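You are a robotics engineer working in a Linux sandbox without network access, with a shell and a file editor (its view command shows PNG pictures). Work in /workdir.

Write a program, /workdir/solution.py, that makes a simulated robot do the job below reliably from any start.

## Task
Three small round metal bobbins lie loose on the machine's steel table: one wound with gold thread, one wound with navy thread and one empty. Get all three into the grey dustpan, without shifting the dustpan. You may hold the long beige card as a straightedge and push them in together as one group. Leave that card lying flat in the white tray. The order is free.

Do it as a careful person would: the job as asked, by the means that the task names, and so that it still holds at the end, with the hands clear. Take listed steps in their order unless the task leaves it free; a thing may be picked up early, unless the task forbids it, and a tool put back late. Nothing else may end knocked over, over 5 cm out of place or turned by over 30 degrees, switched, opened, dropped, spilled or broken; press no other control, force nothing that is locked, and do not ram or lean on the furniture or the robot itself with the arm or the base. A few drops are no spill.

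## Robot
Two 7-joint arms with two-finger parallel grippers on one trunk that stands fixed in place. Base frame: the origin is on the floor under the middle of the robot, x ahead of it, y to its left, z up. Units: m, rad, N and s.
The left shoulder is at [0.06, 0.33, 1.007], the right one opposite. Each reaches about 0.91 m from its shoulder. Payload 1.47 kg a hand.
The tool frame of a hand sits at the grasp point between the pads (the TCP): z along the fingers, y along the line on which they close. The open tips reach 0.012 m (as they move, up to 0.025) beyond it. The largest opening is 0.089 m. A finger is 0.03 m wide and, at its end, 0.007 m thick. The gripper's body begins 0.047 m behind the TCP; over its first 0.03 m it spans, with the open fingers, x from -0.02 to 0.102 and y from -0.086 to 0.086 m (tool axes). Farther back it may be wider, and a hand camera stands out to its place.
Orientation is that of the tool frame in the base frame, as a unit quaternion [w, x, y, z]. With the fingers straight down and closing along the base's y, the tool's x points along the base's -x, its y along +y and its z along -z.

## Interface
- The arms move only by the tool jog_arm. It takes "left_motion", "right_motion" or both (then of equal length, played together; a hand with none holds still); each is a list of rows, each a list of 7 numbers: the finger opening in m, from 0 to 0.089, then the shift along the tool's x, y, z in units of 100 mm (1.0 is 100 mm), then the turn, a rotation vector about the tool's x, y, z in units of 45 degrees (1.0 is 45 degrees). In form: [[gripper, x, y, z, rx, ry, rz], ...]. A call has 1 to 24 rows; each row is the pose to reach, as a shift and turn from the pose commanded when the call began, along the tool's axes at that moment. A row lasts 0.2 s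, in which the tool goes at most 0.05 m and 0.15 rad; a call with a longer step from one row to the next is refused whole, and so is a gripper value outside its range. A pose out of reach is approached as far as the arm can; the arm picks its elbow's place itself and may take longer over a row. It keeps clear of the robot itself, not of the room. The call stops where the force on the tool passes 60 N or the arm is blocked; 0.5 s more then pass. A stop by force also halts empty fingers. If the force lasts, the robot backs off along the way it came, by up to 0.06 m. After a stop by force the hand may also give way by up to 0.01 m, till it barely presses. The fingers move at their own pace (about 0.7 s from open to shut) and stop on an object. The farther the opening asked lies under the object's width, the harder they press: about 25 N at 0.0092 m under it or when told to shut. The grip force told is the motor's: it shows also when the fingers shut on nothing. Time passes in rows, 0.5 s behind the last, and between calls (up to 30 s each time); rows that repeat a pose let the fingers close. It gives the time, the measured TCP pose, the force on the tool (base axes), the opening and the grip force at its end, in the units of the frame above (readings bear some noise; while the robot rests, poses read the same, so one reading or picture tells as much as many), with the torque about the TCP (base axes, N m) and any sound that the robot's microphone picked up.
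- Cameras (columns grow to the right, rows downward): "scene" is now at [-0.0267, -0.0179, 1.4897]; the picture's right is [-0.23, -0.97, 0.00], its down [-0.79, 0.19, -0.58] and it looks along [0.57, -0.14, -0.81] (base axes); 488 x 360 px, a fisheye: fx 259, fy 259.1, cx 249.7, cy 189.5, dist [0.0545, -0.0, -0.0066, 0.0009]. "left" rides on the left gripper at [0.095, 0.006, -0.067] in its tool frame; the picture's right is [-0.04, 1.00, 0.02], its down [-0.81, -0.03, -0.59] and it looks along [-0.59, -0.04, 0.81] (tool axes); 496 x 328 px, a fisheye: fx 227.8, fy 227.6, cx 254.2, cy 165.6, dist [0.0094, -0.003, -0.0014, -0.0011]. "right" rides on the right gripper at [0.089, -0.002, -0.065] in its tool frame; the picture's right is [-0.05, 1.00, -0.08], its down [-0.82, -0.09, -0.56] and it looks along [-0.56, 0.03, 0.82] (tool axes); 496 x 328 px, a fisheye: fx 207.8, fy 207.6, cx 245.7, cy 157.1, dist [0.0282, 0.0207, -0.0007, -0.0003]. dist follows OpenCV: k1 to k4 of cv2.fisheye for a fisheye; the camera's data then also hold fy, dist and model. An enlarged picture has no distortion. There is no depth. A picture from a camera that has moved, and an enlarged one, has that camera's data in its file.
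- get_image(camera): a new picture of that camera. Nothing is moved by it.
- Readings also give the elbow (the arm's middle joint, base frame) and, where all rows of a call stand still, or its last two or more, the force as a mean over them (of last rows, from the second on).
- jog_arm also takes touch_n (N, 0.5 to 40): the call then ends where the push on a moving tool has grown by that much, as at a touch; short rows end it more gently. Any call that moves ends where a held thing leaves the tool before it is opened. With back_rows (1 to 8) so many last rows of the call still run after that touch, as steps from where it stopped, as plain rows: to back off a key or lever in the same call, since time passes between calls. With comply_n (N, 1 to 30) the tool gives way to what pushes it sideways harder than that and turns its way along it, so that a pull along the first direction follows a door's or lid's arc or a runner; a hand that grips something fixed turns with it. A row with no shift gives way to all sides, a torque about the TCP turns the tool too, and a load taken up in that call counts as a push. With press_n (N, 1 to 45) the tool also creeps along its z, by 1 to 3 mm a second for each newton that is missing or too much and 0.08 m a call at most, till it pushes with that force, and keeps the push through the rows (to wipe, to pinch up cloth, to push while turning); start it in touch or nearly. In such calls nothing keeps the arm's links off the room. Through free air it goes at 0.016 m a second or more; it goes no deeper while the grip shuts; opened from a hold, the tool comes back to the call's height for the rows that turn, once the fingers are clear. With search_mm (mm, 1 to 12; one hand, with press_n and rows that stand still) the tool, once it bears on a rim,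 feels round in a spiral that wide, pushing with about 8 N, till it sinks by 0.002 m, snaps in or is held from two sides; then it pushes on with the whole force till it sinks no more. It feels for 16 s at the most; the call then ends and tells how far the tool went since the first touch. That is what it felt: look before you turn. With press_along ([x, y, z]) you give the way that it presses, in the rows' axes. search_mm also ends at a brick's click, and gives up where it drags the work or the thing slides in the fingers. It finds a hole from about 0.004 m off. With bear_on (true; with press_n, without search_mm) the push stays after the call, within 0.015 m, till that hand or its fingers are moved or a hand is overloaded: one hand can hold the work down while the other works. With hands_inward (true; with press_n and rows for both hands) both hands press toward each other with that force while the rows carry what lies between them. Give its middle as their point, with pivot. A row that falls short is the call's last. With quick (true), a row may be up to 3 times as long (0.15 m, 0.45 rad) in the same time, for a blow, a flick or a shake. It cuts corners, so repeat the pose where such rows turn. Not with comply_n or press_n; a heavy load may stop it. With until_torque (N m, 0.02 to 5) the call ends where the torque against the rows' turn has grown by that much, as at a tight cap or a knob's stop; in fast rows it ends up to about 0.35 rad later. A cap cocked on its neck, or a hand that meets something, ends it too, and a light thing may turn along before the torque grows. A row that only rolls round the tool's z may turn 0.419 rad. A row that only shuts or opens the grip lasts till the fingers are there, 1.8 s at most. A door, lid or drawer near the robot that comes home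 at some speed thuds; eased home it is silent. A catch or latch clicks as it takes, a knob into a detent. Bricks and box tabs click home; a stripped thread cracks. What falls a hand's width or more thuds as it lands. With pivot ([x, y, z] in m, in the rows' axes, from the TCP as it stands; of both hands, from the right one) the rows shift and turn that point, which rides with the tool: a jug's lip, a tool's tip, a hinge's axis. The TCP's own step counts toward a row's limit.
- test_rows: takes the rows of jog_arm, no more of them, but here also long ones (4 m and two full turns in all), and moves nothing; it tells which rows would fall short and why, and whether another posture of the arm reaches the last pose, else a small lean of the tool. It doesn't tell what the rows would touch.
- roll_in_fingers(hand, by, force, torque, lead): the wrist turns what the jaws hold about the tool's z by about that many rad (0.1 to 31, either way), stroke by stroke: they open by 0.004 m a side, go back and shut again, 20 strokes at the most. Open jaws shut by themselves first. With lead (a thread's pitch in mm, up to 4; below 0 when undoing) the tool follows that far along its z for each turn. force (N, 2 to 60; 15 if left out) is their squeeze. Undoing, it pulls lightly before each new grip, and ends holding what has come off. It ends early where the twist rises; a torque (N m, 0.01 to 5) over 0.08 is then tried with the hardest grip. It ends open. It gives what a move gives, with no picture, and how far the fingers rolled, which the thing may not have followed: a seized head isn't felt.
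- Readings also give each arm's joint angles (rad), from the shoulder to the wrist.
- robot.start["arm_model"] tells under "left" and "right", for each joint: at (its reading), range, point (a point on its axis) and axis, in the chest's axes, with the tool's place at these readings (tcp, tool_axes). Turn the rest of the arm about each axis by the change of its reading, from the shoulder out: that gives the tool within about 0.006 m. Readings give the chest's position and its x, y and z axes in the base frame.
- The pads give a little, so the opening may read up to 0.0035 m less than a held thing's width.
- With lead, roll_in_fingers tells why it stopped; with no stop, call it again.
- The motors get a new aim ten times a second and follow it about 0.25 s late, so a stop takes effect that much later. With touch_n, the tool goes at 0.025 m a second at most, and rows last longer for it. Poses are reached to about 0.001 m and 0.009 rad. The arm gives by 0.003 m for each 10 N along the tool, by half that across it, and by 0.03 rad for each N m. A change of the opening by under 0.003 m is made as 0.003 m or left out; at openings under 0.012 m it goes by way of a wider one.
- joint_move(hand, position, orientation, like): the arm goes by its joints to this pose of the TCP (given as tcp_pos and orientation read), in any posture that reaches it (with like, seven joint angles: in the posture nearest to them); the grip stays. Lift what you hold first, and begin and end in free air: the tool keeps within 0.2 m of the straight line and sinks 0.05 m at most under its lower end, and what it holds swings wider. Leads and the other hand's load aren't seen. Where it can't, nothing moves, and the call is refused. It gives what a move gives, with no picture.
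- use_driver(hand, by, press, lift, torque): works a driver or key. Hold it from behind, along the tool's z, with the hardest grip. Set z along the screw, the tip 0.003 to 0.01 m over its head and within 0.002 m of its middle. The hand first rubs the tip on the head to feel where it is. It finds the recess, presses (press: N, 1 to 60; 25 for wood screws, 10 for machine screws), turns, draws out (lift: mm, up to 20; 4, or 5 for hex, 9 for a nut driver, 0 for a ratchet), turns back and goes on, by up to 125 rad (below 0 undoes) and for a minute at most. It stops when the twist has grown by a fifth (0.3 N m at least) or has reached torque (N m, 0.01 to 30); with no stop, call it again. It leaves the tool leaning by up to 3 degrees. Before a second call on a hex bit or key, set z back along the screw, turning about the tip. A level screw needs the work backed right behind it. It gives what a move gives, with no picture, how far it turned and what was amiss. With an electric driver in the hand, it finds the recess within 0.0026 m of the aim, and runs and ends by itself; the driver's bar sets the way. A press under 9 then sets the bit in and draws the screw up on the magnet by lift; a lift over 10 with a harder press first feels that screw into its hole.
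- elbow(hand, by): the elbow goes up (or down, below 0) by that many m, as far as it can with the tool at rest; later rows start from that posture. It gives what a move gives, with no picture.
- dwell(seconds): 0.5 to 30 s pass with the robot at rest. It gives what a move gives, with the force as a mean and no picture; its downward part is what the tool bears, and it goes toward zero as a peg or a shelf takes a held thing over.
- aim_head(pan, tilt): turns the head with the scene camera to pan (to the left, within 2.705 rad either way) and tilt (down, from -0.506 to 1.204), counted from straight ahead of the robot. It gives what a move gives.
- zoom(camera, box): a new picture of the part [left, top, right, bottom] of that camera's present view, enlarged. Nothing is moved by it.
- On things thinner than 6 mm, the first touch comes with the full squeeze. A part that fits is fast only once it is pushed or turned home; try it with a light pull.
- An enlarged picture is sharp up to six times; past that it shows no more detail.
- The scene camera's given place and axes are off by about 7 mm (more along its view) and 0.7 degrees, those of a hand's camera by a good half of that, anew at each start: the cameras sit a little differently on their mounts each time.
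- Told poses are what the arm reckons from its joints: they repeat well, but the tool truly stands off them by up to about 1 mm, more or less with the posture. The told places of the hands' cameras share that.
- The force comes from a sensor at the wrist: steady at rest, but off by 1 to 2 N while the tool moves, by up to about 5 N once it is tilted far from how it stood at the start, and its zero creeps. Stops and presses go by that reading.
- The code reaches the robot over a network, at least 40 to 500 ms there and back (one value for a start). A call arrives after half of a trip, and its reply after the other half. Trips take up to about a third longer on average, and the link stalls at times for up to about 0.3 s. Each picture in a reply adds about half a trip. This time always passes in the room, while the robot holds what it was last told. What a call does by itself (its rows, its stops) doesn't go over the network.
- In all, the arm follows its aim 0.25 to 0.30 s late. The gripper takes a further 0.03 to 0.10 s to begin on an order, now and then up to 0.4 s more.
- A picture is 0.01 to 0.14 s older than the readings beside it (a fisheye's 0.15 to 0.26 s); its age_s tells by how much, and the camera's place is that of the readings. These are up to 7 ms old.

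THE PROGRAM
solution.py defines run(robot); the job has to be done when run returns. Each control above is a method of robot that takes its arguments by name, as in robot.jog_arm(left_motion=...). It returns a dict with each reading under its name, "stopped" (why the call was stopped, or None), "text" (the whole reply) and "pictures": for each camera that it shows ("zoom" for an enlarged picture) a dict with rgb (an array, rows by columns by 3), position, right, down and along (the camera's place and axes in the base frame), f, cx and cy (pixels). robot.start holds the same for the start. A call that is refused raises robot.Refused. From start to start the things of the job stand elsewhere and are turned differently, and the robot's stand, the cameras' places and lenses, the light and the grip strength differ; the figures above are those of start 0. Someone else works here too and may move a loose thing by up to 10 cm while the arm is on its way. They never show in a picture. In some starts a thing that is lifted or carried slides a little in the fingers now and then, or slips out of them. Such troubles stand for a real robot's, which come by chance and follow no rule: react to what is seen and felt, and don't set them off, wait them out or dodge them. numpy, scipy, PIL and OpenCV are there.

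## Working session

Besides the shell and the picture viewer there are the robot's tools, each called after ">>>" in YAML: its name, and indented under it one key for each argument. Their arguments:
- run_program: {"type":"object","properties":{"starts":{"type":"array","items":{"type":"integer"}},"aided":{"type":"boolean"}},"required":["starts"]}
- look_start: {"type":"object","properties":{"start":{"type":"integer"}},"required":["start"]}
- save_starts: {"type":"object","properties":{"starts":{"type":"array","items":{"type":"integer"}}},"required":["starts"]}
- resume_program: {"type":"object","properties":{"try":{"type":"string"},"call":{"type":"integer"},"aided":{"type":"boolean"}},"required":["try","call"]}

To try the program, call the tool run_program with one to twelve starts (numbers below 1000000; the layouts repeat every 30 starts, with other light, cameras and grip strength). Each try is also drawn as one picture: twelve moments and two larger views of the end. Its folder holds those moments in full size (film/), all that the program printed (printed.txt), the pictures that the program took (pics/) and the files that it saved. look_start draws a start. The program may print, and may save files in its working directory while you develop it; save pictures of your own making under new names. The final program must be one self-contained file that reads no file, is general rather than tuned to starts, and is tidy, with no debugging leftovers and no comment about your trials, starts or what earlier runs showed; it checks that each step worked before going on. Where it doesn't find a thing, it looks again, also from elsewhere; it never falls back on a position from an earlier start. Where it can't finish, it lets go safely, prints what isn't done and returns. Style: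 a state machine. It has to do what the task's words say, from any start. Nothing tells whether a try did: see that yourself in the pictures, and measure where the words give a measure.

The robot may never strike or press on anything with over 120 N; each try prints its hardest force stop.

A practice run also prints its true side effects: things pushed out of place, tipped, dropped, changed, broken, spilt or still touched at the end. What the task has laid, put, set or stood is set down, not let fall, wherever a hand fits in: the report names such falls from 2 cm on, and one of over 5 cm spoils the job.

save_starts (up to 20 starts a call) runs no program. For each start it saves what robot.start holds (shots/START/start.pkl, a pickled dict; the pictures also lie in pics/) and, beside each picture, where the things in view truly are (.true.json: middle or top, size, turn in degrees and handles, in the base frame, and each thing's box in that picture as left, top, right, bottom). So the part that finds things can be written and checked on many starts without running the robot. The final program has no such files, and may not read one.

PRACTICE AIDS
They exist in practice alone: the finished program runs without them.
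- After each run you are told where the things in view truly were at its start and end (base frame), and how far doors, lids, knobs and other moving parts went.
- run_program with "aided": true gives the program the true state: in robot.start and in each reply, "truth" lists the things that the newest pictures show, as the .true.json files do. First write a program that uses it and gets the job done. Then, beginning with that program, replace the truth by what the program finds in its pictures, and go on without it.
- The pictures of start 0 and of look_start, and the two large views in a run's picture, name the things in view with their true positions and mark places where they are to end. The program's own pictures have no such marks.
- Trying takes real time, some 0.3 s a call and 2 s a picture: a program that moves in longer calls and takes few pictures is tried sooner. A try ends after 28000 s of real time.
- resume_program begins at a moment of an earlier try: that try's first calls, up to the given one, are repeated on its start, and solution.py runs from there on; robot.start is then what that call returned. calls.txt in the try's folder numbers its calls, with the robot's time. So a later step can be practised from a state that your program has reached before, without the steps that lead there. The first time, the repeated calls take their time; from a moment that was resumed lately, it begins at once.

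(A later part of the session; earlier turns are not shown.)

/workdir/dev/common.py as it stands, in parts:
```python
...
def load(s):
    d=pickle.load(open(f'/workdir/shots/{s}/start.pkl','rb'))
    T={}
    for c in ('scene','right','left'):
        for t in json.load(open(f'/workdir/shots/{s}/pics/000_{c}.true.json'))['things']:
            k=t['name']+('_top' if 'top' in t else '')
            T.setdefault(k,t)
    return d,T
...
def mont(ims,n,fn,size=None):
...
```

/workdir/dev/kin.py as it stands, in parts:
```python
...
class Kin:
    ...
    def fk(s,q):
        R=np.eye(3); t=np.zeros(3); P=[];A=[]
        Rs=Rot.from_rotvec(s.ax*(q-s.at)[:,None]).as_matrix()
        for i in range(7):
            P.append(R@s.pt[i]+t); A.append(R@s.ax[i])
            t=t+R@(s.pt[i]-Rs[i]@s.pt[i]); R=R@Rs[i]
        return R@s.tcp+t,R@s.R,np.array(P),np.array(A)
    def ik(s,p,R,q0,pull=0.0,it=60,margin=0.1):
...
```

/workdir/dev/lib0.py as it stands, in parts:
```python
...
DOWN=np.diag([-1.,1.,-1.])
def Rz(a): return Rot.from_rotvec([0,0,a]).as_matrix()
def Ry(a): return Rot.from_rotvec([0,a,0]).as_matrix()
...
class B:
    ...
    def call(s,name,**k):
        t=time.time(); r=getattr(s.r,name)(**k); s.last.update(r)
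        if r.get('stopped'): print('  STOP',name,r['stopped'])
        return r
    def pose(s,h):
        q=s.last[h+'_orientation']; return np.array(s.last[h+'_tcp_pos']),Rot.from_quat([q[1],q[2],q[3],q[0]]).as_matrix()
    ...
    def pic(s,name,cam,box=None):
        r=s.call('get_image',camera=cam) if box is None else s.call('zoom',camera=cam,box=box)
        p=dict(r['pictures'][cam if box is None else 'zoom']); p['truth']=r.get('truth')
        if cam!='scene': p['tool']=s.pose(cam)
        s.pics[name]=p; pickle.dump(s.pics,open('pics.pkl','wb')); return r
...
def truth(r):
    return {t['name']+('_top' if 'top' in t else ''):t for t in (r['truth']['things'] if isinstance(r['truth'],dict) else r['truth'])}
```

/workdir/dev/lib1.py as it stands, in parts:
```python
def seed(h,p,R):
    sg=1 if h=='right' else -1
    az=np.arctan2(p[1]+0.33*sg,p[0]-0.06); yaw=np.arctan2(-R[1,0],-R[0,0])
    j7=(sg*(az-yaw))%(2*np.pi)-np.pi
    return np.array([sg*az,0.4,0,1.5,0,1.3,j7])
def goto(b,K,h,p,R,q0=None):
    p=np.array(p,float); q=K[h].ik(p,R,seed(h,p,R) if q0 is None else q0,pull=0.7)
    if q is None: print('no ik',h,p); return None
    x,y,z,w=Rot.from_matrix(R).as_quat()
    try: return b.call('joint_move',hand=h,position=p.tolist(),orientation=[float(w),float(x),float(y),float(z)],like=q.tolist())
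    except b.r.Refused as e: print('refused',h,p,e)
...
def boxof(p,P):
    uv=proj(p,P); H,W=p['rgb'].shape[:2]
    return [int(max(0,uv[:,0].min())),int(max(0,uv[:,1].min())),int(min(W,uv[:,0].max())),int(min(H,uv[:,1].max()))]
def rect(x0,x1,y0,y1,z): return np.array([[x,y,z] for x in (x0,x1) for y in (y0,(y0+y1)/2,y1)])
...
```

View /workdir/dev/a.png

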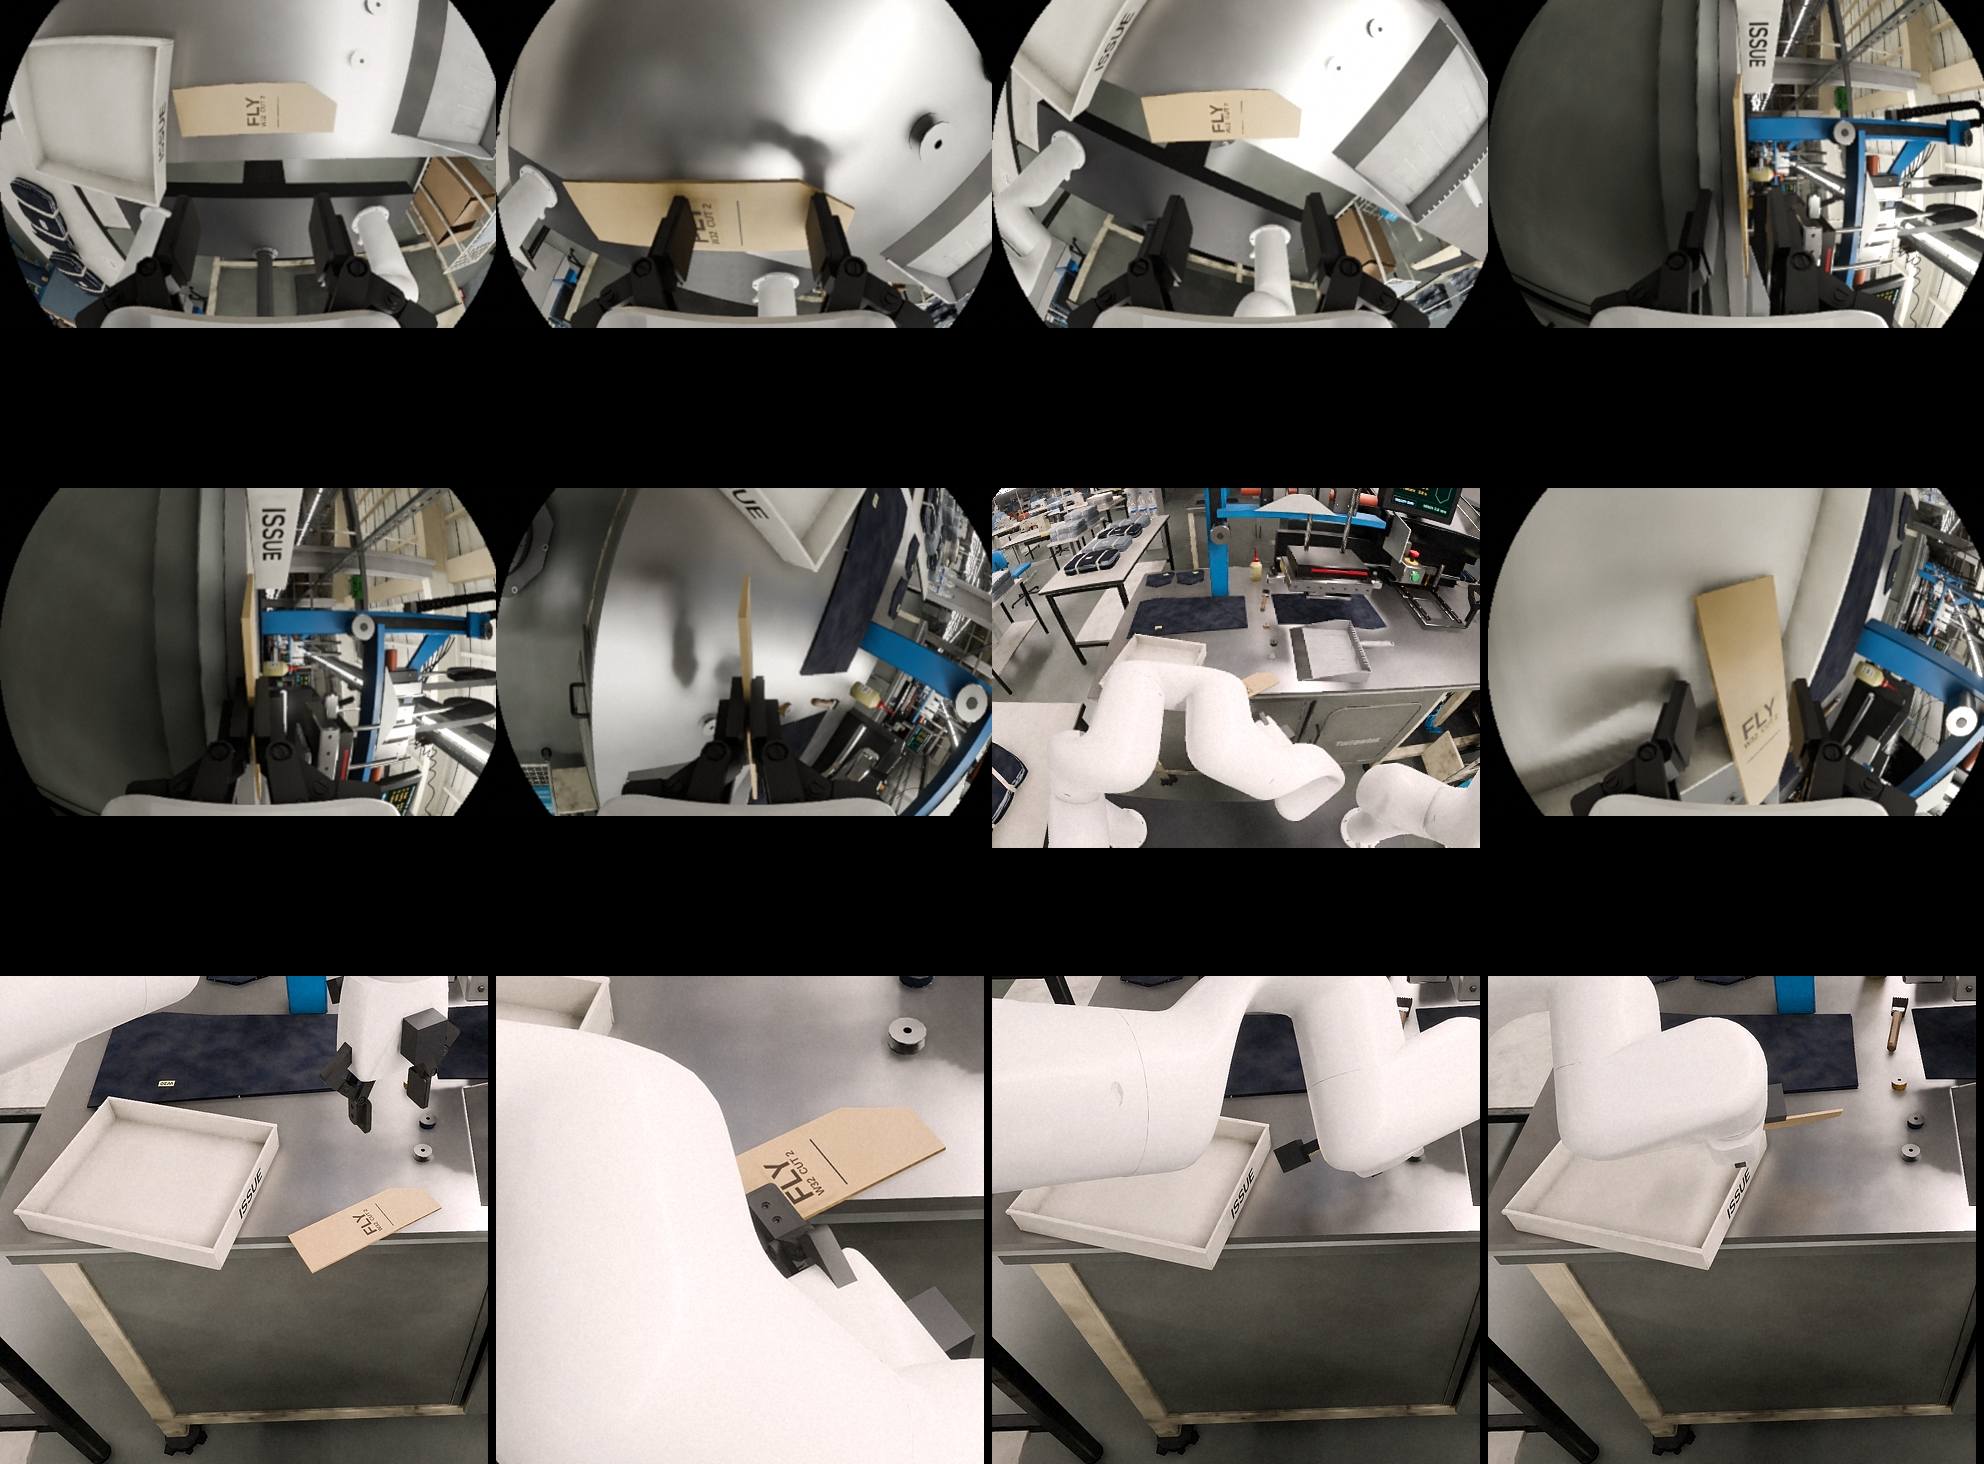

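```bash
cd /workdir/dev; cat > k2.py <<'E'
from common import *; from kin import *; from lib0 import *
np.set_printoptions(precision=2,suppress=True,linewidth=200)
d,T=load(0); K=Kin(d,'left'); KR=Kin(d,'right')
def follow(K,q,p,R):
    p0,R0=K.fk(q)[:2]; w=Rot.from_matrix(R0.T@R).as_rotvec(); n=int(max(np.linalg.norm(p-p0)/0.01,np.linalg.norm(w)/0.04))+1
    Q=[q]
    for i in range(1,n+1):
        q=K.ik(p0+(p-p0)*i/n,R0@Rot.from_rotvec(w*i/n).as_matrix(),q,margin=0.02)
        if q is None: return None,np.array(Q)
        Q.append(q)
    return q,np.array(Q)
def side(yaw,pitch,sg=-1):
    return Rz(yaw)@Ry(pitch)@np.array([[0,0,1],[sg,0,0],[0,sg,0]],float)
if __name__=='__main__':
  for KK,a,b in ((K,[1.187, 0.476, 0.199, 2.094, -1.318, 1.831, -2.105],[0.822, 0.056, 0.12, 1.925, -0.761, 1.208, -2.916]),(K,[1.122, 0.058, 0.246, 2.018, -0.977, 1.613, -2.529],[1.251, 0.548, 0.227, 2.023, -1.262, 1.901, -2.075]),(KR,[3.061, -0.798, -1.792, 0.614, -0.621, 2.351, -2.339],[2.939, -0.972, -1.796, 1.33, -0.941, 1.531, -2.096])):
    a=np.array(a);b=np.array(b); print(follow(KK,a,*KK.fk(b)[:2])[0],b)
  for s in range(30):
    d,T=load(s); t=T['issue tray_top']; z=t['top'][2]
    ty=np.radians((t['yaw']+50)%180-50)
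    g=np.array([t['top'][0]-0.13,t['top'][1]-0.27,z]); g[0]=max(g[0],0.36)
    q=K.ik(g,side(0.5,0),[1.2,0.4,0,2.1,-1.3,1.8,1.05],pull=.7)
    q1,_=follow(K,q,g+[0.09,0,0.11],side(0.5,0.87))
    R=side(ty,0.87); p=np.array(t['top'])+Rz(ty)@[0.07,0.04,0]-R[:,2]*0.07
    q2,Q=follow(K,q1,np.r_[p[:2],z+0.11],R)
    q3=q4=None
    if q2 is not None:
        q3,_=follow(K,q2,p,R)
        if q3 is not None: q4,_=follow(K,q3,p+[0,0,-0.01],side(ty,1.15))
    print(s,round(np.degrees(ty)),q,q2 if q2 is not None else ('FAIL',Q[-1]),q3,q4,abs(np.diff(Q,axis=0)).max().round(2))
E
python3 k2.py
```

```text
[ 0.84  0.06  0.11  1.93 -0.76  1.21 -2.92] [ 0.82  0.06  0.12  1.93 -0.76  1.21 -2.92]
[ 1.26  0.55  0.21  2.02 -1.26  1.9  -2.08] [ 1.25  0.55  0.23  2.02 -1.26  1.9  -2.08]
[ 2.95 -0.94 -1.83  1.33 -0.9   1.51 -2.11] [ 2.94 -0.97 -1.8   1.33 -0.94  1.53 -2.1 ]
0 -14 [ 1.41  0.48  0.    2.11 -1.28  1.75  1.05] [ 1.   -0.72 -0.92  2.51 -0.9   0.52 -1.14] [ 0.99 -0.58 -1.04  2.59 -1.    0.3  -1.07] [ 1.21 -0.58 -1.1   2.42 -0.73  0.68 -1.24] 0.06
1 -1 [ 1.35  0.21  0.    2.52 -1.31  1.68  1.18] [ 0.97 -1.01 -1.03  2.48 -1.18  0.79 -1.01] [ 0.97 -0.96 -1.18  2.55 -1.34  0.65 -0.93] [ 1.14 -0.89 -1.18  2.38 -1.04  0.93 -1.08] 0.05
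2 4 [ 1.37  0.37  0.    2.28 -1.3   1.71  1.1 ] [ 0.88 -0.72 -0.85  2.51 -1.07  0.63 -0.78] [ 0.87 -0.6  -0.95  2.59 -1.22  0.44 -0.65] [ 1.09 -0.59 -1.05  2.42 -0.84  0.75 -0.94] 0.04
3 5 [ 1.27  0.73  0.    1.68 -1.42  1.7   0.84] [ 0.41 -0.12 -0.18  2.22 -0.57  0.42 -0.81] [ 0.37 -0.04 -0.18  2.29 -0.74  0.28 -0.64] [ 0.41  0.04 -0.17  2.11 -0.22  0.6  -1.1 ] 0.05
4 -6 [ 1.2   0.4   0.    2.23 -1.45  1.64  1.07] [ 0.94 -0.36 -0.99  2.34 -0.48  0.33 -1.4 ] [ 1.06 -0.25 -1.16  2.43 -0.41  0.13 -1.46] [ 1.33 -0.16 -1.37  2.22 -0.18  0.54 -1.61] 0.07
5 7 [ 1.17  0.2  -0.    2.58 -1.48  1.61  1.21] [ 0.93 -0.65 -1.13  2.37 -1.02  0.53 -1.  ] [ 0.98 -0.52 -1.3   2.43 -1.13  0.31 -0.9 ] [ 1.21 -0.58 -1.37  2.26 -0.84  0.72 -1.13] 0.04
6 -4 [ 1.18  0.63 -0.    1.89 -1.48  1.64  0.95] [ 0.41 -0.05 -0.32  2.24 -0.11  0.26 -1.46] [ 0.41  0.04 -0.32  2.31 -0.04  0.09 -1.51] [ 0.39  0.12 -0.3   2.08  0.05  0.53 -1.58] 0.1
7 2 [ 1.28  0.36  0.    2.29 -1.38  1.67  1.08] [ 0.88 -0.56 -0.9   2.42 -0.9   0.49 -0.96] [ 0.86 -0.42 -1.    2.5  -0.99  0.28 -0.87] [ 1.14 -0.42 -1.15  2.32 -0.65  0.65 -1.14] 0.05
8 86 [ 1.19  0.63  0.    1.86 -1.47  1.64  0.92] [ 0.56  0.27 -0.15  1.61 -0.61  1.55  0.45] [ 0.55  0.3  -0.15  1.72 -0.62  1.43  0.52] [ 0.45  0.22 -0.15  1.79 -0.4   1.26  0.38] 0.02
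9 -4 [ 1.33  0.31  0.    2.39 -1.34  1.68  1.14] [ 0.97 -0.79 -1.03  2.46 -1.04  0.6  -1.06] [ 0.98 -0.68 -1.17  2.53 -1.17  0.4  -0.96] [ 1.18 -0.67 -1.21  2.36 -0.87  0.76 -1.15] 0.05
10 -4 [ 1.18  0.64 -0.    1.87 -1.48  1.64  0.95] [ 0.37 -0.04 -0.28  2.23 -0.11  0.25 -1.45] [ 0.37  0.05 -0.28  2.31 -0.06  0.08 -1.48] [ 0.35  0.13 -0.26  2.07  0.03  0.53 -1.56] 0.11
11 1 [ 1.38  0.29  0.    2.4  -1.29  1.7   1.14] [ 0.88 -1.05 -0.88  2.6  -1.16  0.83 -0.89] [ 0.87 -0.99 -1.03  2.69 -1.34  0.68 -0.8 ] [ 1.03 -0.9  -1.04  2.51 -1.02  0.94 -0.96] 0.05
12 6 [ 1.16  0.55 -0.    2.02 -1.5   1.62  1.  ] [ 0.45 -0.1  -0.43  2.26 -0.41  0.3  -1.1 ] [ 0.43  0.   -0.44  2.33 -0.5   0.13 -1.  ] [ 0.43  0.08 -0.4   2.12 -0.06  0.53 -1.38] 0.07
13 2 [ 1.29  0.37  0.    2.33 -1.37  1.66  1.14] [ 0.88 -0.58 -0.96  2.46 -0.97  0.46 -0.94] [ 0.87 -0.42 -1.07  2.53 -1.07  0.23 -0.84] [ 1.15 -0.46 -1.2   2.36 -0.72  0.63 -1.11] 0.05
14 2 [ 1.33  0.3   0.    2.4  -1.33  1.68  1.14] [ 0.92 -0.78 -0.97  2.48 -1.09  0.63 -0.91] [ 0.93 -0.66 -1.1   2.55 -1.23  0.44 -0.79] [ 1.14 -0.66 -1.16  2.38 -0.89  0.78 -1.03] 0.05
15 -3 [ 1.15  0.5  -0.    2.06 -1.5   1.61  0.99] [ 0.58 -0.1  -0.56  2.24 -0.08  0.29 -1.55] [ 0.61 -0.   -0.59  2.32  0.11  0.12 -1.7 ] [ 0.6   0.09 -0.59  2.08  0.12  0.56 -1.69] 0.1
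16 5 [ 1.34  0.43  0.    2.19 -1.34  1.7   1.06] [ 0.82 -0.55 -0.77  2.47 -0.95  0.52 -0.78] [ 0.78 -0.41 -0.83  2.54 -1.08  0.31 -0.65] [ 1.05 -0.4  -1.    2.38 -0.66  0.64 -1.  ] 0.04
17 19 [ 1.4   0.4   0.    2.24 -1.28  1.73  1.09] [ 0.82 -0.81 -0.63  2.61 -1.13  0.87 -0.41] [ 0.79 -0.72 -0.72  2.69 -1.29  0.71 -0.27] [ 0.96 -0.66 -0.85  2.54 -0.92  0.88 -0.56] 0.03
18 1 [ 1.36  0.64  0.    1.85 -1.34  1.75  0.93] [ 0.7  -0.36 -0.49  2.43 -0.75  0.43 -0.79] [ 0.62 -0.24 -0.48  2.49 -0.89  0.25 -0.64] [ 0.85 -0.18 -0.64  2.33 -0.36  0.57 -1.09] 0.05
19 3 [ 1.38  0.32  0.    2.38 -1.29  1.7   1.15] [ 0.87 -0.97 -0.88  2.6  -1.17  0.77 -0.83] [ 0.86 -0.89 -1.03  2.68 -1.36  0.61 -0.72] [ 1.04 -0.83 -1.05  2.51 -1.01  0.88 -0.92] 0.05
20 78 [ 1.2   0.48  0.    2.16 -1.46  1.63  1.07] [ 0.62  0.01 -0.32  1.98 -0.72  1.31  0.35] [ 0.61  0.07 -0.33  2.08 -0.74  1.18  0.43] [ 0.54  0.03 -0.37  2.08 -0.47  1.07  0.2 ] 0.01
21 2 [ 1.31  0.48  0.    2.12 -1.37  1.69  1.05] [ 0.78 -0.43 -0.74  2.45 -0.82  0.41 -0.89] [ 0.73 -0.28 -0.78  2.52 -0.92  0.2  -0.79] [ 1.03 -0.26 -0.97  2.35 -0.46  0.56 -1.16] 0.05
22 -2 [ 1.18  0.4  -0.    2.29 -1.47  1.62  1.12] [ 0.92 -0.33 -1.02  2.36 -0.52  0.3  -1.34] [ 1.07 -0.21 -1.22  2.44 -0.43  0.09 -1.4 ] [ 1.4  -0.15 -1.48  2.24 -0.19  0.51 -1.57] 0.07
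23 2 [ 1.21  0.33  0.    2.4  -1.45  1.63  1.16] [ 0.91 -0.49 -1.05  2.4  -0.84  0.39 -1.09] [ 0.96 -0.33 -1.21  2.47 -0.87  0.16 -1.05] [ 1.25 -0.39 -1.36  2.29 -0.61  0.58 -1.25] 0.05
24 90 [ 1.32  0.69  0.    1.79 -1.37  1.72  0.93] [ 0.69  0.19 -0.16  1.73 -0.56  1.61  0.61] [ 0.68  0.23 -0.16  1.84 -0.56  1.49  0.68] [ 0.6   0.11 -0.18  1.95 -0.38  1.28  0.56] 0.02
25 7 [ 1.34  0.34  0.    2.36 -1.33  1.68  1.14] [ 0.87 -0.7  -0.9   2.5  -1.1   0.61 -0.77] [ 0.86 -0.57 -1.01  2.56 -1.25  0.41 -0.63] [ 1.09 -0.58 -1.11  2.4  -0.86  0.73 -0.93] 0.04
26 13 [ 1.26  0.31  0.    2.37 -1.4   1.65  1.12] [ 0.81 -0.55 -0.85  2.42 -1.01  0.56 -0.72] [ 0.78 -0.41 -0.93  2.5  -1.13  0.36 -0.59] [ 1.06 -0.41 -1.11  2.33 -0.7   0.67 -0.95] 0.04
27 -10 [ 1.13  0.45 -0.    2.15 -1.52  1.6   1.02] [ 0.75 -0.1  -0.77  2.2   0.22  0.33 -1.97] [ 0.81  0.02 -0.81  2.26  0.62  0.21 -2.3 ] [ 0.8   0.15 -0.87  2.05  0.35  0.61 -2.03] 0.11
28 -8 [ 1.36  0.62  0.    1.91 -1.33  1.74  0.97] [ 0.81 -0.38 -0.67  2.46 -0.64  0.34 -1.08] [ 0.76 -0.24 -0.69  2.53 -0.71  0.13 -1.01] [ 1.03 -0.2  -0.87  2.35 -0.31  0.52 -1.33] 0.07
29 2 [ 1.36  0.35  0.    2.33 -1.31  1.7   1.12] [ 0.91 -0.77 -0.91  2.51 -1.09  0.63 -0.85] [ 0.9  -0.64 -1.04  2.58 -1.24  0.43 -0.73] [ 1.12 -0.64 -1.11  2.41 -0.88  0.76 -0.99] 0.05
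```

```bash
cd /workdir; cat dev/lib0.py dev/kin.py dev/lib1.py > solution.py; cat >> solution.py <<'E'
def run(robot):
    b=B(robot); T=truth(robot.start); z=T['fly pattern']['foot_top_z'][0]
    K={h:Kin(robot.start,h) for h in ('left','right')}
    M={}
    for h in K:
        p,R=b.pose(h); c=robot.start['pictures'][h]
        M[h]=(R.T@(c['position']-p),R.T@np.array([c['right'],c['down'],c['along']]).T)
    def hz(n,h,P):
        p,R=b.pose(h); c=dict(robot.start['pictures'][h]); c['position']=p+R@M[h][0]; c['right'],c['down'],c['along']=(R@M[h][1]).T
        T.update(truth(b.pic(n,h,boxof(c,P))))
    def ring(c,r,zz): return np.array([[c[0]+r*np.cos(a),c[1]+r*np.sin(a),zz] for a in np.arange(12)*np.pi/6])
    goto(b,K,'right',[0.28,-0.58,1.2],Rz(-2.0)@DOWN)
    goto(b,K,'left',[0.26,0.60,1.2],Rz(2.1)@DOWN)
    b.call('aim_head',pan=-0.1,tilt=0.8); b.pic('scene','scene')
    for i,(y0,y1) in enumerate(((0.08,0.58),(-0.3,0.22),(-0.72,-0.12))):
        T.update(truth(b.pic(f'z{i}','scene',boxof(b.pics['scene'],rect(0.34,0.84,y0,y1,0.92)))))
    h='right'; sh=np.array([0.06,-0.33])
    for i,n in enumerate(('empty bobbin','full navy bobbin','full gold bobbin')):
        c=np.array(T[n]['centre']); d=c[:2]-sh; az=np.arctan2(d[1],d[0])
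        for lean in (0,0.15,0.3,0.42,0.55):
            R=Rz(az)@Ry(-lean)@Rz(-0.35-0.5*i*(lean<0.2))@DOWN; p=c+[0,0,0.02]-0.1*R[:,2]
            q=K[h].ik(p,R,seed(h,p,R),pull=.7)
            if q is not None and q[3]>0.75: break
        goto(b,K,h,p,R); hz(f'b{i}',h,ring(c,0.07,z))
    goto(b,K,'right',[0.28,-0.58,1.2],Rz(-2.0)@DOWN)
    h='left'; sh=np.array([0.06,0.33]); c=np.array(T['fly pattern']['centre']); d=c[:2]-sh; az=np.arctan2(d[1],d[0])
    for lean in (0,0.15,0.3,0.42,0.55):
        R=Rz(az)@Ry(-lean)@Rz(1.0+(c[0]*1000)%3)@DOWN; p=c-0.17*R[:,2]
        q=K[h].ik(p,R,seed(h,p,R),pull=.7)
        if q is not None and q[3]>0.75: break
    goto(b,K,h,p,R); hz('card',h,ring(c,0.13,z))
    t=T['issue tray_top']; c=np.array(t['top']); yaw=np.radians((t['yaw']-50)%180+50)
    R=Rz(yaw)@Ry(0.2)@DOWN; p=c-0.22*R[:,2]
    goto(b,K,h,p,R); hz('tray',h,ring(c,0.16,z+0.04))
    print(b.last['time_s'])
E
```

```text
(no output)
```

>>> run_program:
  starts: [30,31,32,33,34,35,36,37,38,39,40,41]
  aided: true

```text
start 30: the program ran to its end; ended at 23 s after 18 calls; force stops 0; side effects: none; picture: runs/006_start30/film.png
truly, at the start (base frame, m): full gold bobbin middle [0.704, -0.082, 0.927], turned 27.0 degrees; dustpan top [0.571, -0.294, 0.927], turned 88.0 degrees; empty bobbin middle [0.546, -0.088, 0.927], turned 70.0 degrees; full navy bobbin middle [0.612, -0.101, 0.927], turned 129.0 degrees; fly pattern middle [0.483, 0.026, 0.923], turned 2.0 degrees; issue tray top [0.492, 0.264, 0.925], turned -14.0 degrees; issue tray middle [0.492, 0.264, 0.942], turned -14.0 degrees; dustpan middle [0.57, -0.331, 0.954], turned 88.0 degrees
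truly, at the end (base frame, m): full gold bobbin middle [0.704, -0.082, 0.927], turned 27.0 degrees; dustpan top [0.571, -0.294, 0.927], turned 88.0 degrees; empty bobbin middle [0.546, -0.088, 0.927], turned 70.0 degrees; full navy bobbin middle [0.612, -0.101, 0.927], turned 129.0 degrees; fly pattern middle [0.483, 0.026, 0.923], turned 2.0 degrees; issue tray top [0.492, 0.264, 0.925], turned -14.0 degrees; issue tray middle [0.492, 0.264, 0.942], turned -14.0 degrees; back panel middle [0.787, 0.207, 0.926], turned 93.0 degrees; back panel middle [0.788, 0.206, 0.923], turned 92.0 degrees
truly, parts that move: second pocket setter folder slides from 0 (shut) to 100 (open) mm: -0 at the start, -0 to -0 on the way, -0 at the end
23.3

start 31: the program ran to its end; ended at 26 s after 18 calls; force stops 0; side effects: none; picture: runs/006_start31/film.png
truly, at the start (base frame, m): full gold bobbin middle [0.628, 0.013, 0.932], turned 51.0 degrees; dustpan top [0.52, -0.251, 0.931], turned 99.0 degrees; empty bobbin middle [0.499, 0.116, 0.932], turned 123.0 degrees; full navy bobbin middle [0.497, -0.006, 0.932], turned 159.0 degrees; fly pattern middle [0.442, 0.107, 0.928], turned 1.0 degrees; issue tray top [0.488, 0.38, 0.929], turned -1.0 degrees; issue tray middle [0.488, 0.38, 0.945], turned -1.0 degrees; dustpan middle [0.526, -0.289, 0.958], turned 99.0 degrees
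truly, at the end (base frame, m): full gold bobbin middle [0.628, 0.013, 0.932], turned 51.0 degrees; dustpan top [0.52, -0.251, 0.931], turned 99.0 degrees; empty bobbin middle [0.499, 0.116, 0.932], turned 123.0 degrees; full navy bobbin middle [0.497, -0.006, 0.932], turned 159.0 degrees; fly pattern middle [0.442, 0.107, 0.928], turned 1.0 degrees; issue tray top [0.488, 0.38, 0.929], turned -1.0 degrees; issue tray middle [0.488, 0.38, 0.945], turned -1.0 degrees; back panel middle [0.748, 0.285, 0.931], turned 92.0 degrees; back panel middle [0.748, 0.285, 0.928], turned 91.0 degrees
truly, parts that move: second pocket setter folder slides from 0 (shut) to 100 (open) mm: -0 at the start, -0 to -0 on the way, -0 at the end
25.3

start 32: the program ran to its end; ended at 25 s after 18 calls; force stops 0; side effects: none; picture: runs/006_start32/film.png
truly, at the start (base frame, m): full gold bobbin middle [0.466, -0.06, 0.93], turned -174.0 degrees; dustpan top [0.515, -0.25, 0.929], turned 105.0 degrees; empty bobbin middle [0.528, 0.017, 0.93], turned -148.0 degrees; full navy bobbin middle [0.521, -0.077, 0.93], turned -18.0 degrees; fly pattern middle [0.457, 0.065, 0.926], turned 2.0 degrees; issue tray top [0.499, 0.309, 0.928], turned 4.0 degrees; dustpan middle [0.525, -0.286, 0.956], turned 105.0 degrees; issue tray middle [0.499, 0.309, 0.944], turned 4.0 degrees
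truly, at the end (base frame, m): full gold bobbin middle [0.466, -0.06, 0.93], turned -174.0 degrees; dustpan top [0.515, -0.25, 0.929], turned 105.0 degrees; empty bobbin middle [0.528, 0.017, 0.93], turned -148.0 degrees; full navy bobbin middle [0.521, -0.077, 0.93], turned -18.0 degrees; fly pattern middle [0.457, 0.065, 0.926], turned 2.0 degrees; issue tray top [0.499, 0.309, 0.928], turned 4.0 degrees; issue tray middle [0.499, 0.309, 0.944], turned 4.0 degrees; back panel middle [0.762, 0.244, 0.929], turned 93.0 degrees; back panel middle [0.762, 0.244, 0.926], turned 92.0 degrees
truly, parts that move: second pocket setter folder slides from 0 (shut) to 100 (open) mm: -0 at the start, -0 to -0 on the way, -0 at the end
24.6

start 33: the program ran to its end; ended at 26 s after 18 calls; force stops 0; side effects: none; picture: runs/006_start33/film.png
truly, at the start (base frame, m): full gold bobbin middle [0.618, 0.006, 0.935], turned 165.0 degrees; dustpan top [0.544, -0.338, 0.934], turned 81.0 degrees; empty bobbin middle [0.641, -0.097, 0.935], turned -90.0 degrees; full navy bobbin middle [0.536, -0.161, 0.935], turned 105.0 degrees; fly pattern middle [0.469, -0.066, 0.931], turned -1.0 degrees; issue tray top [0.587, 0.176, 0.933], turned 5.0 degrees; dustpan middle [0.538, -0.375, 0.961], turned 81.0 degrees; issue tray middle [0.587, 0.176, 0.949], turned 5.0 degrees
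truly, at the end (base frame, m): full gold bobbin middle [0.618, 0.006, 0.935], turned 165.0 degrees; dustpan top [0.544, -0.338, 0.934], turned 81.0 degrees; empty bobbin middle [0.641, -0.097, 0.935], turned -90.0 degrees; full navy bobbin middle [0.536, -0.161, 0.935], turned 105.0 degrees; fly pattern middle [0.469, -0.066, 0.931], turned -1.0 degrees; issue tray top [0.587, 0.176, 0.933], turned 5.0 degrees; issue tray middle [0.587, 0.176, 0.949], turned 5.0 degrees; back panel middle [0.843, 0.152, 0.934], turned 84.0 degrees; back panel middle [0.843, 0.152, 0.931], turned 83.0 degrees; dustpan middle [0.538, -0.375, 0.961], turned 81.0 degrees
truly, parts that move: second pocket setter folder slides from 0 (shut) to 100 (open) mm: -0 at the start, -0 to -0 on the way, -0 at the end
25.3

start 34: the program ran to its end; ended at 24 s after 18 calls; force stops 0; side effects: none; picture: runs/006_start34/film.png
truly, at the start (base frame, m): full gold bobbin middle [0.583, 0.158, 0.929], turned 69.0 degrees; dustpan top [0.465, -0.263, 0.929], turned -115.0 degrees; empty bobbin middle [0.635, 0.141, 0.929], turned -160.0 degrees; full navy bobbin middle [0.626, 0.091, 0.929], turned 77.0 degrees; fly pattern middle [0.463, 0.085, 0.925], turned 161.0 degrees; issue tray top [0.567, 0.315, 0.927], turned -6.0 degrees; issue tray middle [0.567, 0.315, 0.943], turned -6.0 degrees; dustpan middle [0.481, -0.229, 0.956], turned -115.0 degrees
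truly, at the end (base frame, m): full gold bobbin middle [0.583, 0.158, 0.929], turned 69.0 degrees; dustpan top [0.465, -0.263, 0.929], turned -115.0 degrees; empty bobbin middle [0.635, 0.141, 0.929], turned -160.0 degrees; full navy bobbin middle [0.626, 0.091, 0.929], turned 77.0 degrees; fly pattern middle [0.463, 0.085, 0.925], turned 161.0 degrees; issue tray top [0.567, 0.315, 0.927], turned -6.0 degrees; issue tray middle [0.567, 0.315, 0.943], turned -6.0 degrees; back panel middle [0.815, 0.214, 0.928], turned 84.0 degrees; back panel middle [0.815, 0.214, 0.925], turned 83.0 degrees; second pocket setter start button middle [0.668, -0.711, 1.129], slid to -0.0 (shut 0.0, open 0.005)
truly, parts that move: second pocket setter start button slides from 0 (shut) to 5 (open) mm: -0 at the start, -0 to -0 on the way, -0 at the end
23.6

start 35: the program ran to its end; ended at 26 s after 18 calls; force stops 0; side effects: none; picture: runs/006_start35/film.png
truly, at the start (base frame, m): full gold bobbin middle [0.57, -0.008, 0.924], turned -35.0 degrees; dustpan top [0.62, -0.195, 0.923], turned 98.0 degrees; empty bobbin middle [0.665, 0.047, 0.924], turned -95.0 degrees; full navy bobbin middle [0.674, 0.125, 0.924], turned -2.0 degrees; fly pattern middle [0.522, 0.195, 0.92], turned 99.0 degrees; issue tray top [0.538, 0.414, 0.921], turned 7.0 degrees; issue tray middle [0.538, 0.414, 0.937], turned 7.0 degrees; dustpan middle [0.625, -0.233, 0.95], turned 98.0 degrees
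truly, at the end (base frame, m): full gold bobbin middle [0.57, -0.008, 0.924], turned -35.0 degrees; dustpan top [0.62, -0.195, 0.923], turned 98.0 degrees; empty bobbin middle [0.665, 0.047, 0.924], turned -95.0 degrees; full navy bobbin middle [0.674, 0.125, 0.924], turned -2.0 degrees; fly pattern middle [0.522, 0.195, 0.92], turned 99.0 degrees; issue tray top [0.538, 0.414, 0.921], turned 7.0 degrees; issue tray middle [0.538, 0.414, 0.937], turned 7.0 degrees; back panel middle [0.802, 0.354, 0.923], turned 98.0 degrees; back panel middle [0.802, 0.354, 0.92], turned 97.0 degrees
truly, parts that move: second pocket setter folder slides from 0 (shut) to 100 (open) mm: -0 at the start, -0 to -0 on the way, -0 at the end
25.4

start 36: the program ran to its end; ended at 28 s after 18 calls; force stops 0; side effects: none; picture: runs/006_start36/film.png
truly, at the start (base frame, m): full gold bobbin middle [0.677, -0.115, 0.92], turned -23.0 degrees; dustpan top [0.545, -0.461, 0.92], turned 112.0 degrees; empty bobbin middle [0.682, -0.176, 0.92], turned 21.0 degrees; full navy bobbin middle [0.668, -0.269, 0.92], turned 27.0 degrees; fly pattern middle [0.57, -0.038, 0.916], turned 95.0 degrees; issue tray top [0.609, 0.238, 0.918], turned -4.0 degrees; dustpan middle [0.559, -0.496, 0.946], turned 112.0 degrees; issue tray middle [0.609, 0.238, 0.934], turned -4.0 degrees
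truly, at the end (base frame, m): full gold bobbin middle [0.677, -0.115, 0.92], turned -23.0 degrees; dustpan top [0.545, -0.461, 0.92], turned 112.0 degrees; empty bobbin middle [0.682, -0.176, 0.92], turned 21.0 degrees; full navy bobbin middle [0.668, -0.269, 0.92], turned 27.0 degrees; fly pattern middle [0.57, -0.038, 0.916], turned 95.0 degrees; issue tray top [0.609, 0.238, 0.918], turned -4.0 degrees; issue tray middle [0.609, 0.238, 0.934], turned -4.0 degrees; back panel middle [0.857, 0.131, 0.919], turned 87.0 degrees; back panel middle [0.857, 0.131, 0.916], turned 86.0 degrees; dustpan middle [0.559, -0.496, 0.946], turned 112.0 degrees
truly, parts that move: second pocket setter folder slides from 0 (shut) to 100 (open) mm: -0 at the start, -0 to -0 on the way, -0 at the end
27.7

start 37: the program ran to its end; ended at 27 s after 18 calls; force stops 0; side effects: none; picture: runs/006_start37/film.png
truly, at the start (base frame, m): full gold bobbin middle [0.597, -0.094, 0.934], turned -48.0 degrees; dustpan top [0.561, -0.263, 0.934], turned 90.0 degrees; empty bobbin middle [0.575, 0.02, 0.934], turned -93.0 degrees; full navy bobbin middle [0.62, 0.155, 0.934], turned 40.0 degrees; fly pattern middle [0.455, 0.059, 0.93], turned 3.0 degrees; issue tray top [0.532, 0.32, 0.932], turned 2.0 degrees; issue tray middle [0.532, 0.32, 0.948], turned 2.0 degrees; dustpan middle [0.561, -0.301, 0.96], turned 90.0 degrees
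truly, at the end (base frame, m): full gold bobbin middle [0.597, -0.094, 0.934], turned -48.0 degrees; dustpan top [0.561, -0.263, 0.934], turned 90.0 degrees; empty bobbin middle [0.575, 0.02, 0.934], turned -93.0 degrees; full navy bobbin middle [0.62, 0.155, 0.934], turned 40.0 degrees; fly pattern middle [0.455, 0.059, 0.93], turned 3.0 degrees; issue tray top [0.532, 0.32, 0.932], turned 2.0 degrees; issue tray middle [0.532, 0.32, 0.948], turned 2.0 degrees; back panel middle [0.789, 0.239, 0.933], turned 91.0 degrees; back panel middle [0.789, 0.239, 0.93], turned 90.0 degrees
truly, parts that move: second pocket setter folder slides from 0 (shut) to 100 (open) mm: -0 at the start, -0 to -0 on the way, -0 at the end
26.7

start 38: the program ran to its end; ended at 23 s after 18 calls; force stops 0; side effects: none; picture: runs/006_start38/film.png
truly, at the start (base frame, m): full gold bobbin middle [0.506, 0.041, 0.93], turned -21.0 degrees; dustpan top [0.583, -0.372, 0.93], turned 82.0 degrees; empty bobbin middle [0.632, -0.132, 0.93], turned 120.0 degrees; full navy bobbin middle [0.498, -0.119, 0.93], turned -7.0 degrees; fly pattern middle [0.554, -0.058, 0.926], turned -5.0 degrees; issue tray top [0.608, 0.228, 0.928], turned 86.0 degrees; issue tray middle [0.608, 0.228, 0.944], turned 86.0 degrees; dustpan middle [0.578, -0.41, 0.956], turned 82.0 degrees
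truly, at the end (base frame, m): full gold bobbin middle [0.506, 0.041, 0.93], turned -21.0 degrees; dustpan top [0.583, -0.372, 0.93], turned 82.0 degrees; empty bobbin middle [0.632, -0.132, 0.93], turned 120.0 degrees; full navy bobbin middle [0.498, -0.119, 0.93], turned -7.0 degrees; fly pattern middle [0.554, -0.058, 0.926], turned -5.0 degrees; issue tray top [0.608, 0.228, 0.928], turned 86.0 degrees; issue tray middle [0.608, 0.228, 0.944], turned 86.0 degrees; back panel middle [0.867, 0.14, 0.929], turned 86.0 degrees; back panel middle [0.867, 0.14, 0.926], turned 85.0 degrees
truly, parts that move: second pocket setter folder slides from 0 (shut) to 100 (open) mm: -0 at the start, -0 to -0 on the way, -0 at the end
23.2

start 39: the program ran to its end; ended at 28 s after 18 calls; force stops 0; side effects: none; picture: runs/006_start39/film.png
truly, at the start (base frame, m): full gold bobbin middle [0.59, 0.084, 0.927], turned -51.0 degrees; dustpan top [0.53, -0.25, 0.927], turned 90.0 degrees; empty bobbin middle [0.595, 0.15, 0.927], turned 157.0 degrees; full navy bobbin middle [0.584, -0.011, 0.927], turned 175.0 degrees; fly pattern middle [0.478, 0.069, 0.923], turned -28.0 degrees; issue tray top [0.508, 0.344, 0.925], turned -4.0 degrees; issue tray middle [0.508, 0.344, 0.941], turned -4.0 degrees; dustpan middle [0.53, -0.288, 0.953], turned 90.0 degrees
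truly, at the end (base frame, m): full gold bobbin middle [0.59, 0.084, 0.927], turned -51.0 degrees; dustpan top [0.53, -0.25, 0.927], turned 90.0 degrees; empty bobbin middle [0.595, 0.15, 0.927], turned 157.0 degrees; full navy bobbin middle [0.584, -0.011, 0.927], turned 175.0 degrees; fly pattern middle [0.478, 0.069, 0.923], turned -28.0 degrees; issue tray top [0.508, 0.344, 0.925], turned -4.0 degrees; issue tray middle [0.508, 0.344, 0.941], turned -4.0 degrees; back panel middle [0.772, 0.281, 0.926], turned 92.0 degrees; back panel middle [0.772, 0.281, 0.923], turned 91.0 degrees
truly, parts that move: second pocket setter folder slides from 0 (shut) to 100 (open) mm: -0 at the start, -0 to -0 on the way, -0 at the end
27.9

start 40: the program ran to its end; ended at 28 s after 18 calls; force stops 0; side effects: none; picture: runs/006_start40/film.png
truly, at the start (base frame, m): full gold bobbin middle [0.522, 0.076, 0.918], turned 93.0 degrees; dustpan top [0.571, -0.35, 0.918], turned 82.0 degrees; empty bobbin middle [0.667, -0.066, 0.918], turned -125.0 degrees; full navy bobbin middle [0.605, -0.042, 0.918], turned -172.0 degrees; fly pattern middle [0.552, -0.165, 0.914], turned -96.0 degrees; issue tray top [0.611, 0.234, 0.916], turned -4.0 degrees; issue tray middle [0.611, 0.234, 0.932], turned -4.0 degrees; dustpan middle [0.565, -0.387, 0.944], turned 82.0 degrees
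truly, at the end (base frame, m): full gold bobbin middle [0.522, 0.076, 0.918], turned 93.0 degrees; dustpan top [0.571, -0.35, 0.918], turned 82.0 degrees; empty bobbin middle [0.667, -0.066, 0.918], turned -125.0 degrees; full navy bobbin middle [0.605, -0.042, 0.918], turned -172.0 degrees; fly pattern middle [0.552, -0.165, 0.914], turned -96.0 degrees; issue tray top [0.611, 0.234, 0.916], turned -4.0 degrees; issue tray middle [0.611, 0.234, 0.932], turned -4.0 degrees; back panel middle [0.858, 0.128, 0.917], turned 86.0 degrees; back panel middle [0.86, 0.128, 0.914], turned 85.0 degrees
truly, parts that move: second pocket setter folder slides from 0 (shut) to 100 (open) mm: -0 at the start, -0 to -0 on the way, -0 at the end
27.8

start 41: the program ran to its end; ended at 28 s after 18 calls; force stops 0; side effects: none; picture: runs/006_start41/film.png
truly, at the start (base frame, m): full gold bobbin middle [0.529, 0.166, 0.93], turned -104.0 degrees; dustpan top [0.551, -0.255, 0.93], turned 98.0 degrees; empty bobbin middle [0.633, 0.022, 0.93], turned -8.0 degrees; full navy bobbin middle [0.538, -0.022, 0.93], turned 161.0 degrees; fly pattern middle [0.448, 0.092, 0.926], turned 5.0 degrees; issue tray top [0.455, 0.344, 0.928], turned 1.0 degrees; dustpan middle [0.556, -0.293, 0.957], turned 98.0 degrees; issue tray middle [0.455, 0.344, 0.944], turned 1.0 degrees
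truly, at the end (base frame, m): full gold bobbin middle [0.529, 0.166, 0.93], turned -104.0 degrees; dustpan top [0.551, -0.255, 0.93], turned 98.0 degrees; empty bobbin middle [0.633, 0.022, 0.93], turned -8.0 degrees; full navy bobbin middle [0.538, -0.022, 0.93], turned 161.0 degrees; fly pattern middle [0.448, 0.092, 0.926], turned 5.0 degrees; issue tray top [0.455, 0.344, 0.928], turned 1.0 degrees; issue tray middle [0.455, 0.344, 0.944], turned 1.0 degrees; back panel middle [0.741, 0.291, 0.929], turned 96.0 degrees; back panel middle [0.741, 0.291, 0.926], turned 95.0 degrees
truly, parts that move: second pocket setter folder slides from 0 (shut) to 100 (open) mm: -0 at the start, -0 to -0 on the way, -0 at the end
27.8
```

```bash
cd /workdir/dev; python3 -c "
from common import *
ims=[]
for s in (34,36,40):
    P=pickle.load(open(f'../runs/006_start{s}/pics.pkl','rb'))
    ims+=[P[k]['rgb'] for k in ('scene','z0','z1','z2','b0','b1','card','tray')]
mont(ims,4,'a.png',0.72)
"
```

```text
(no output)
```

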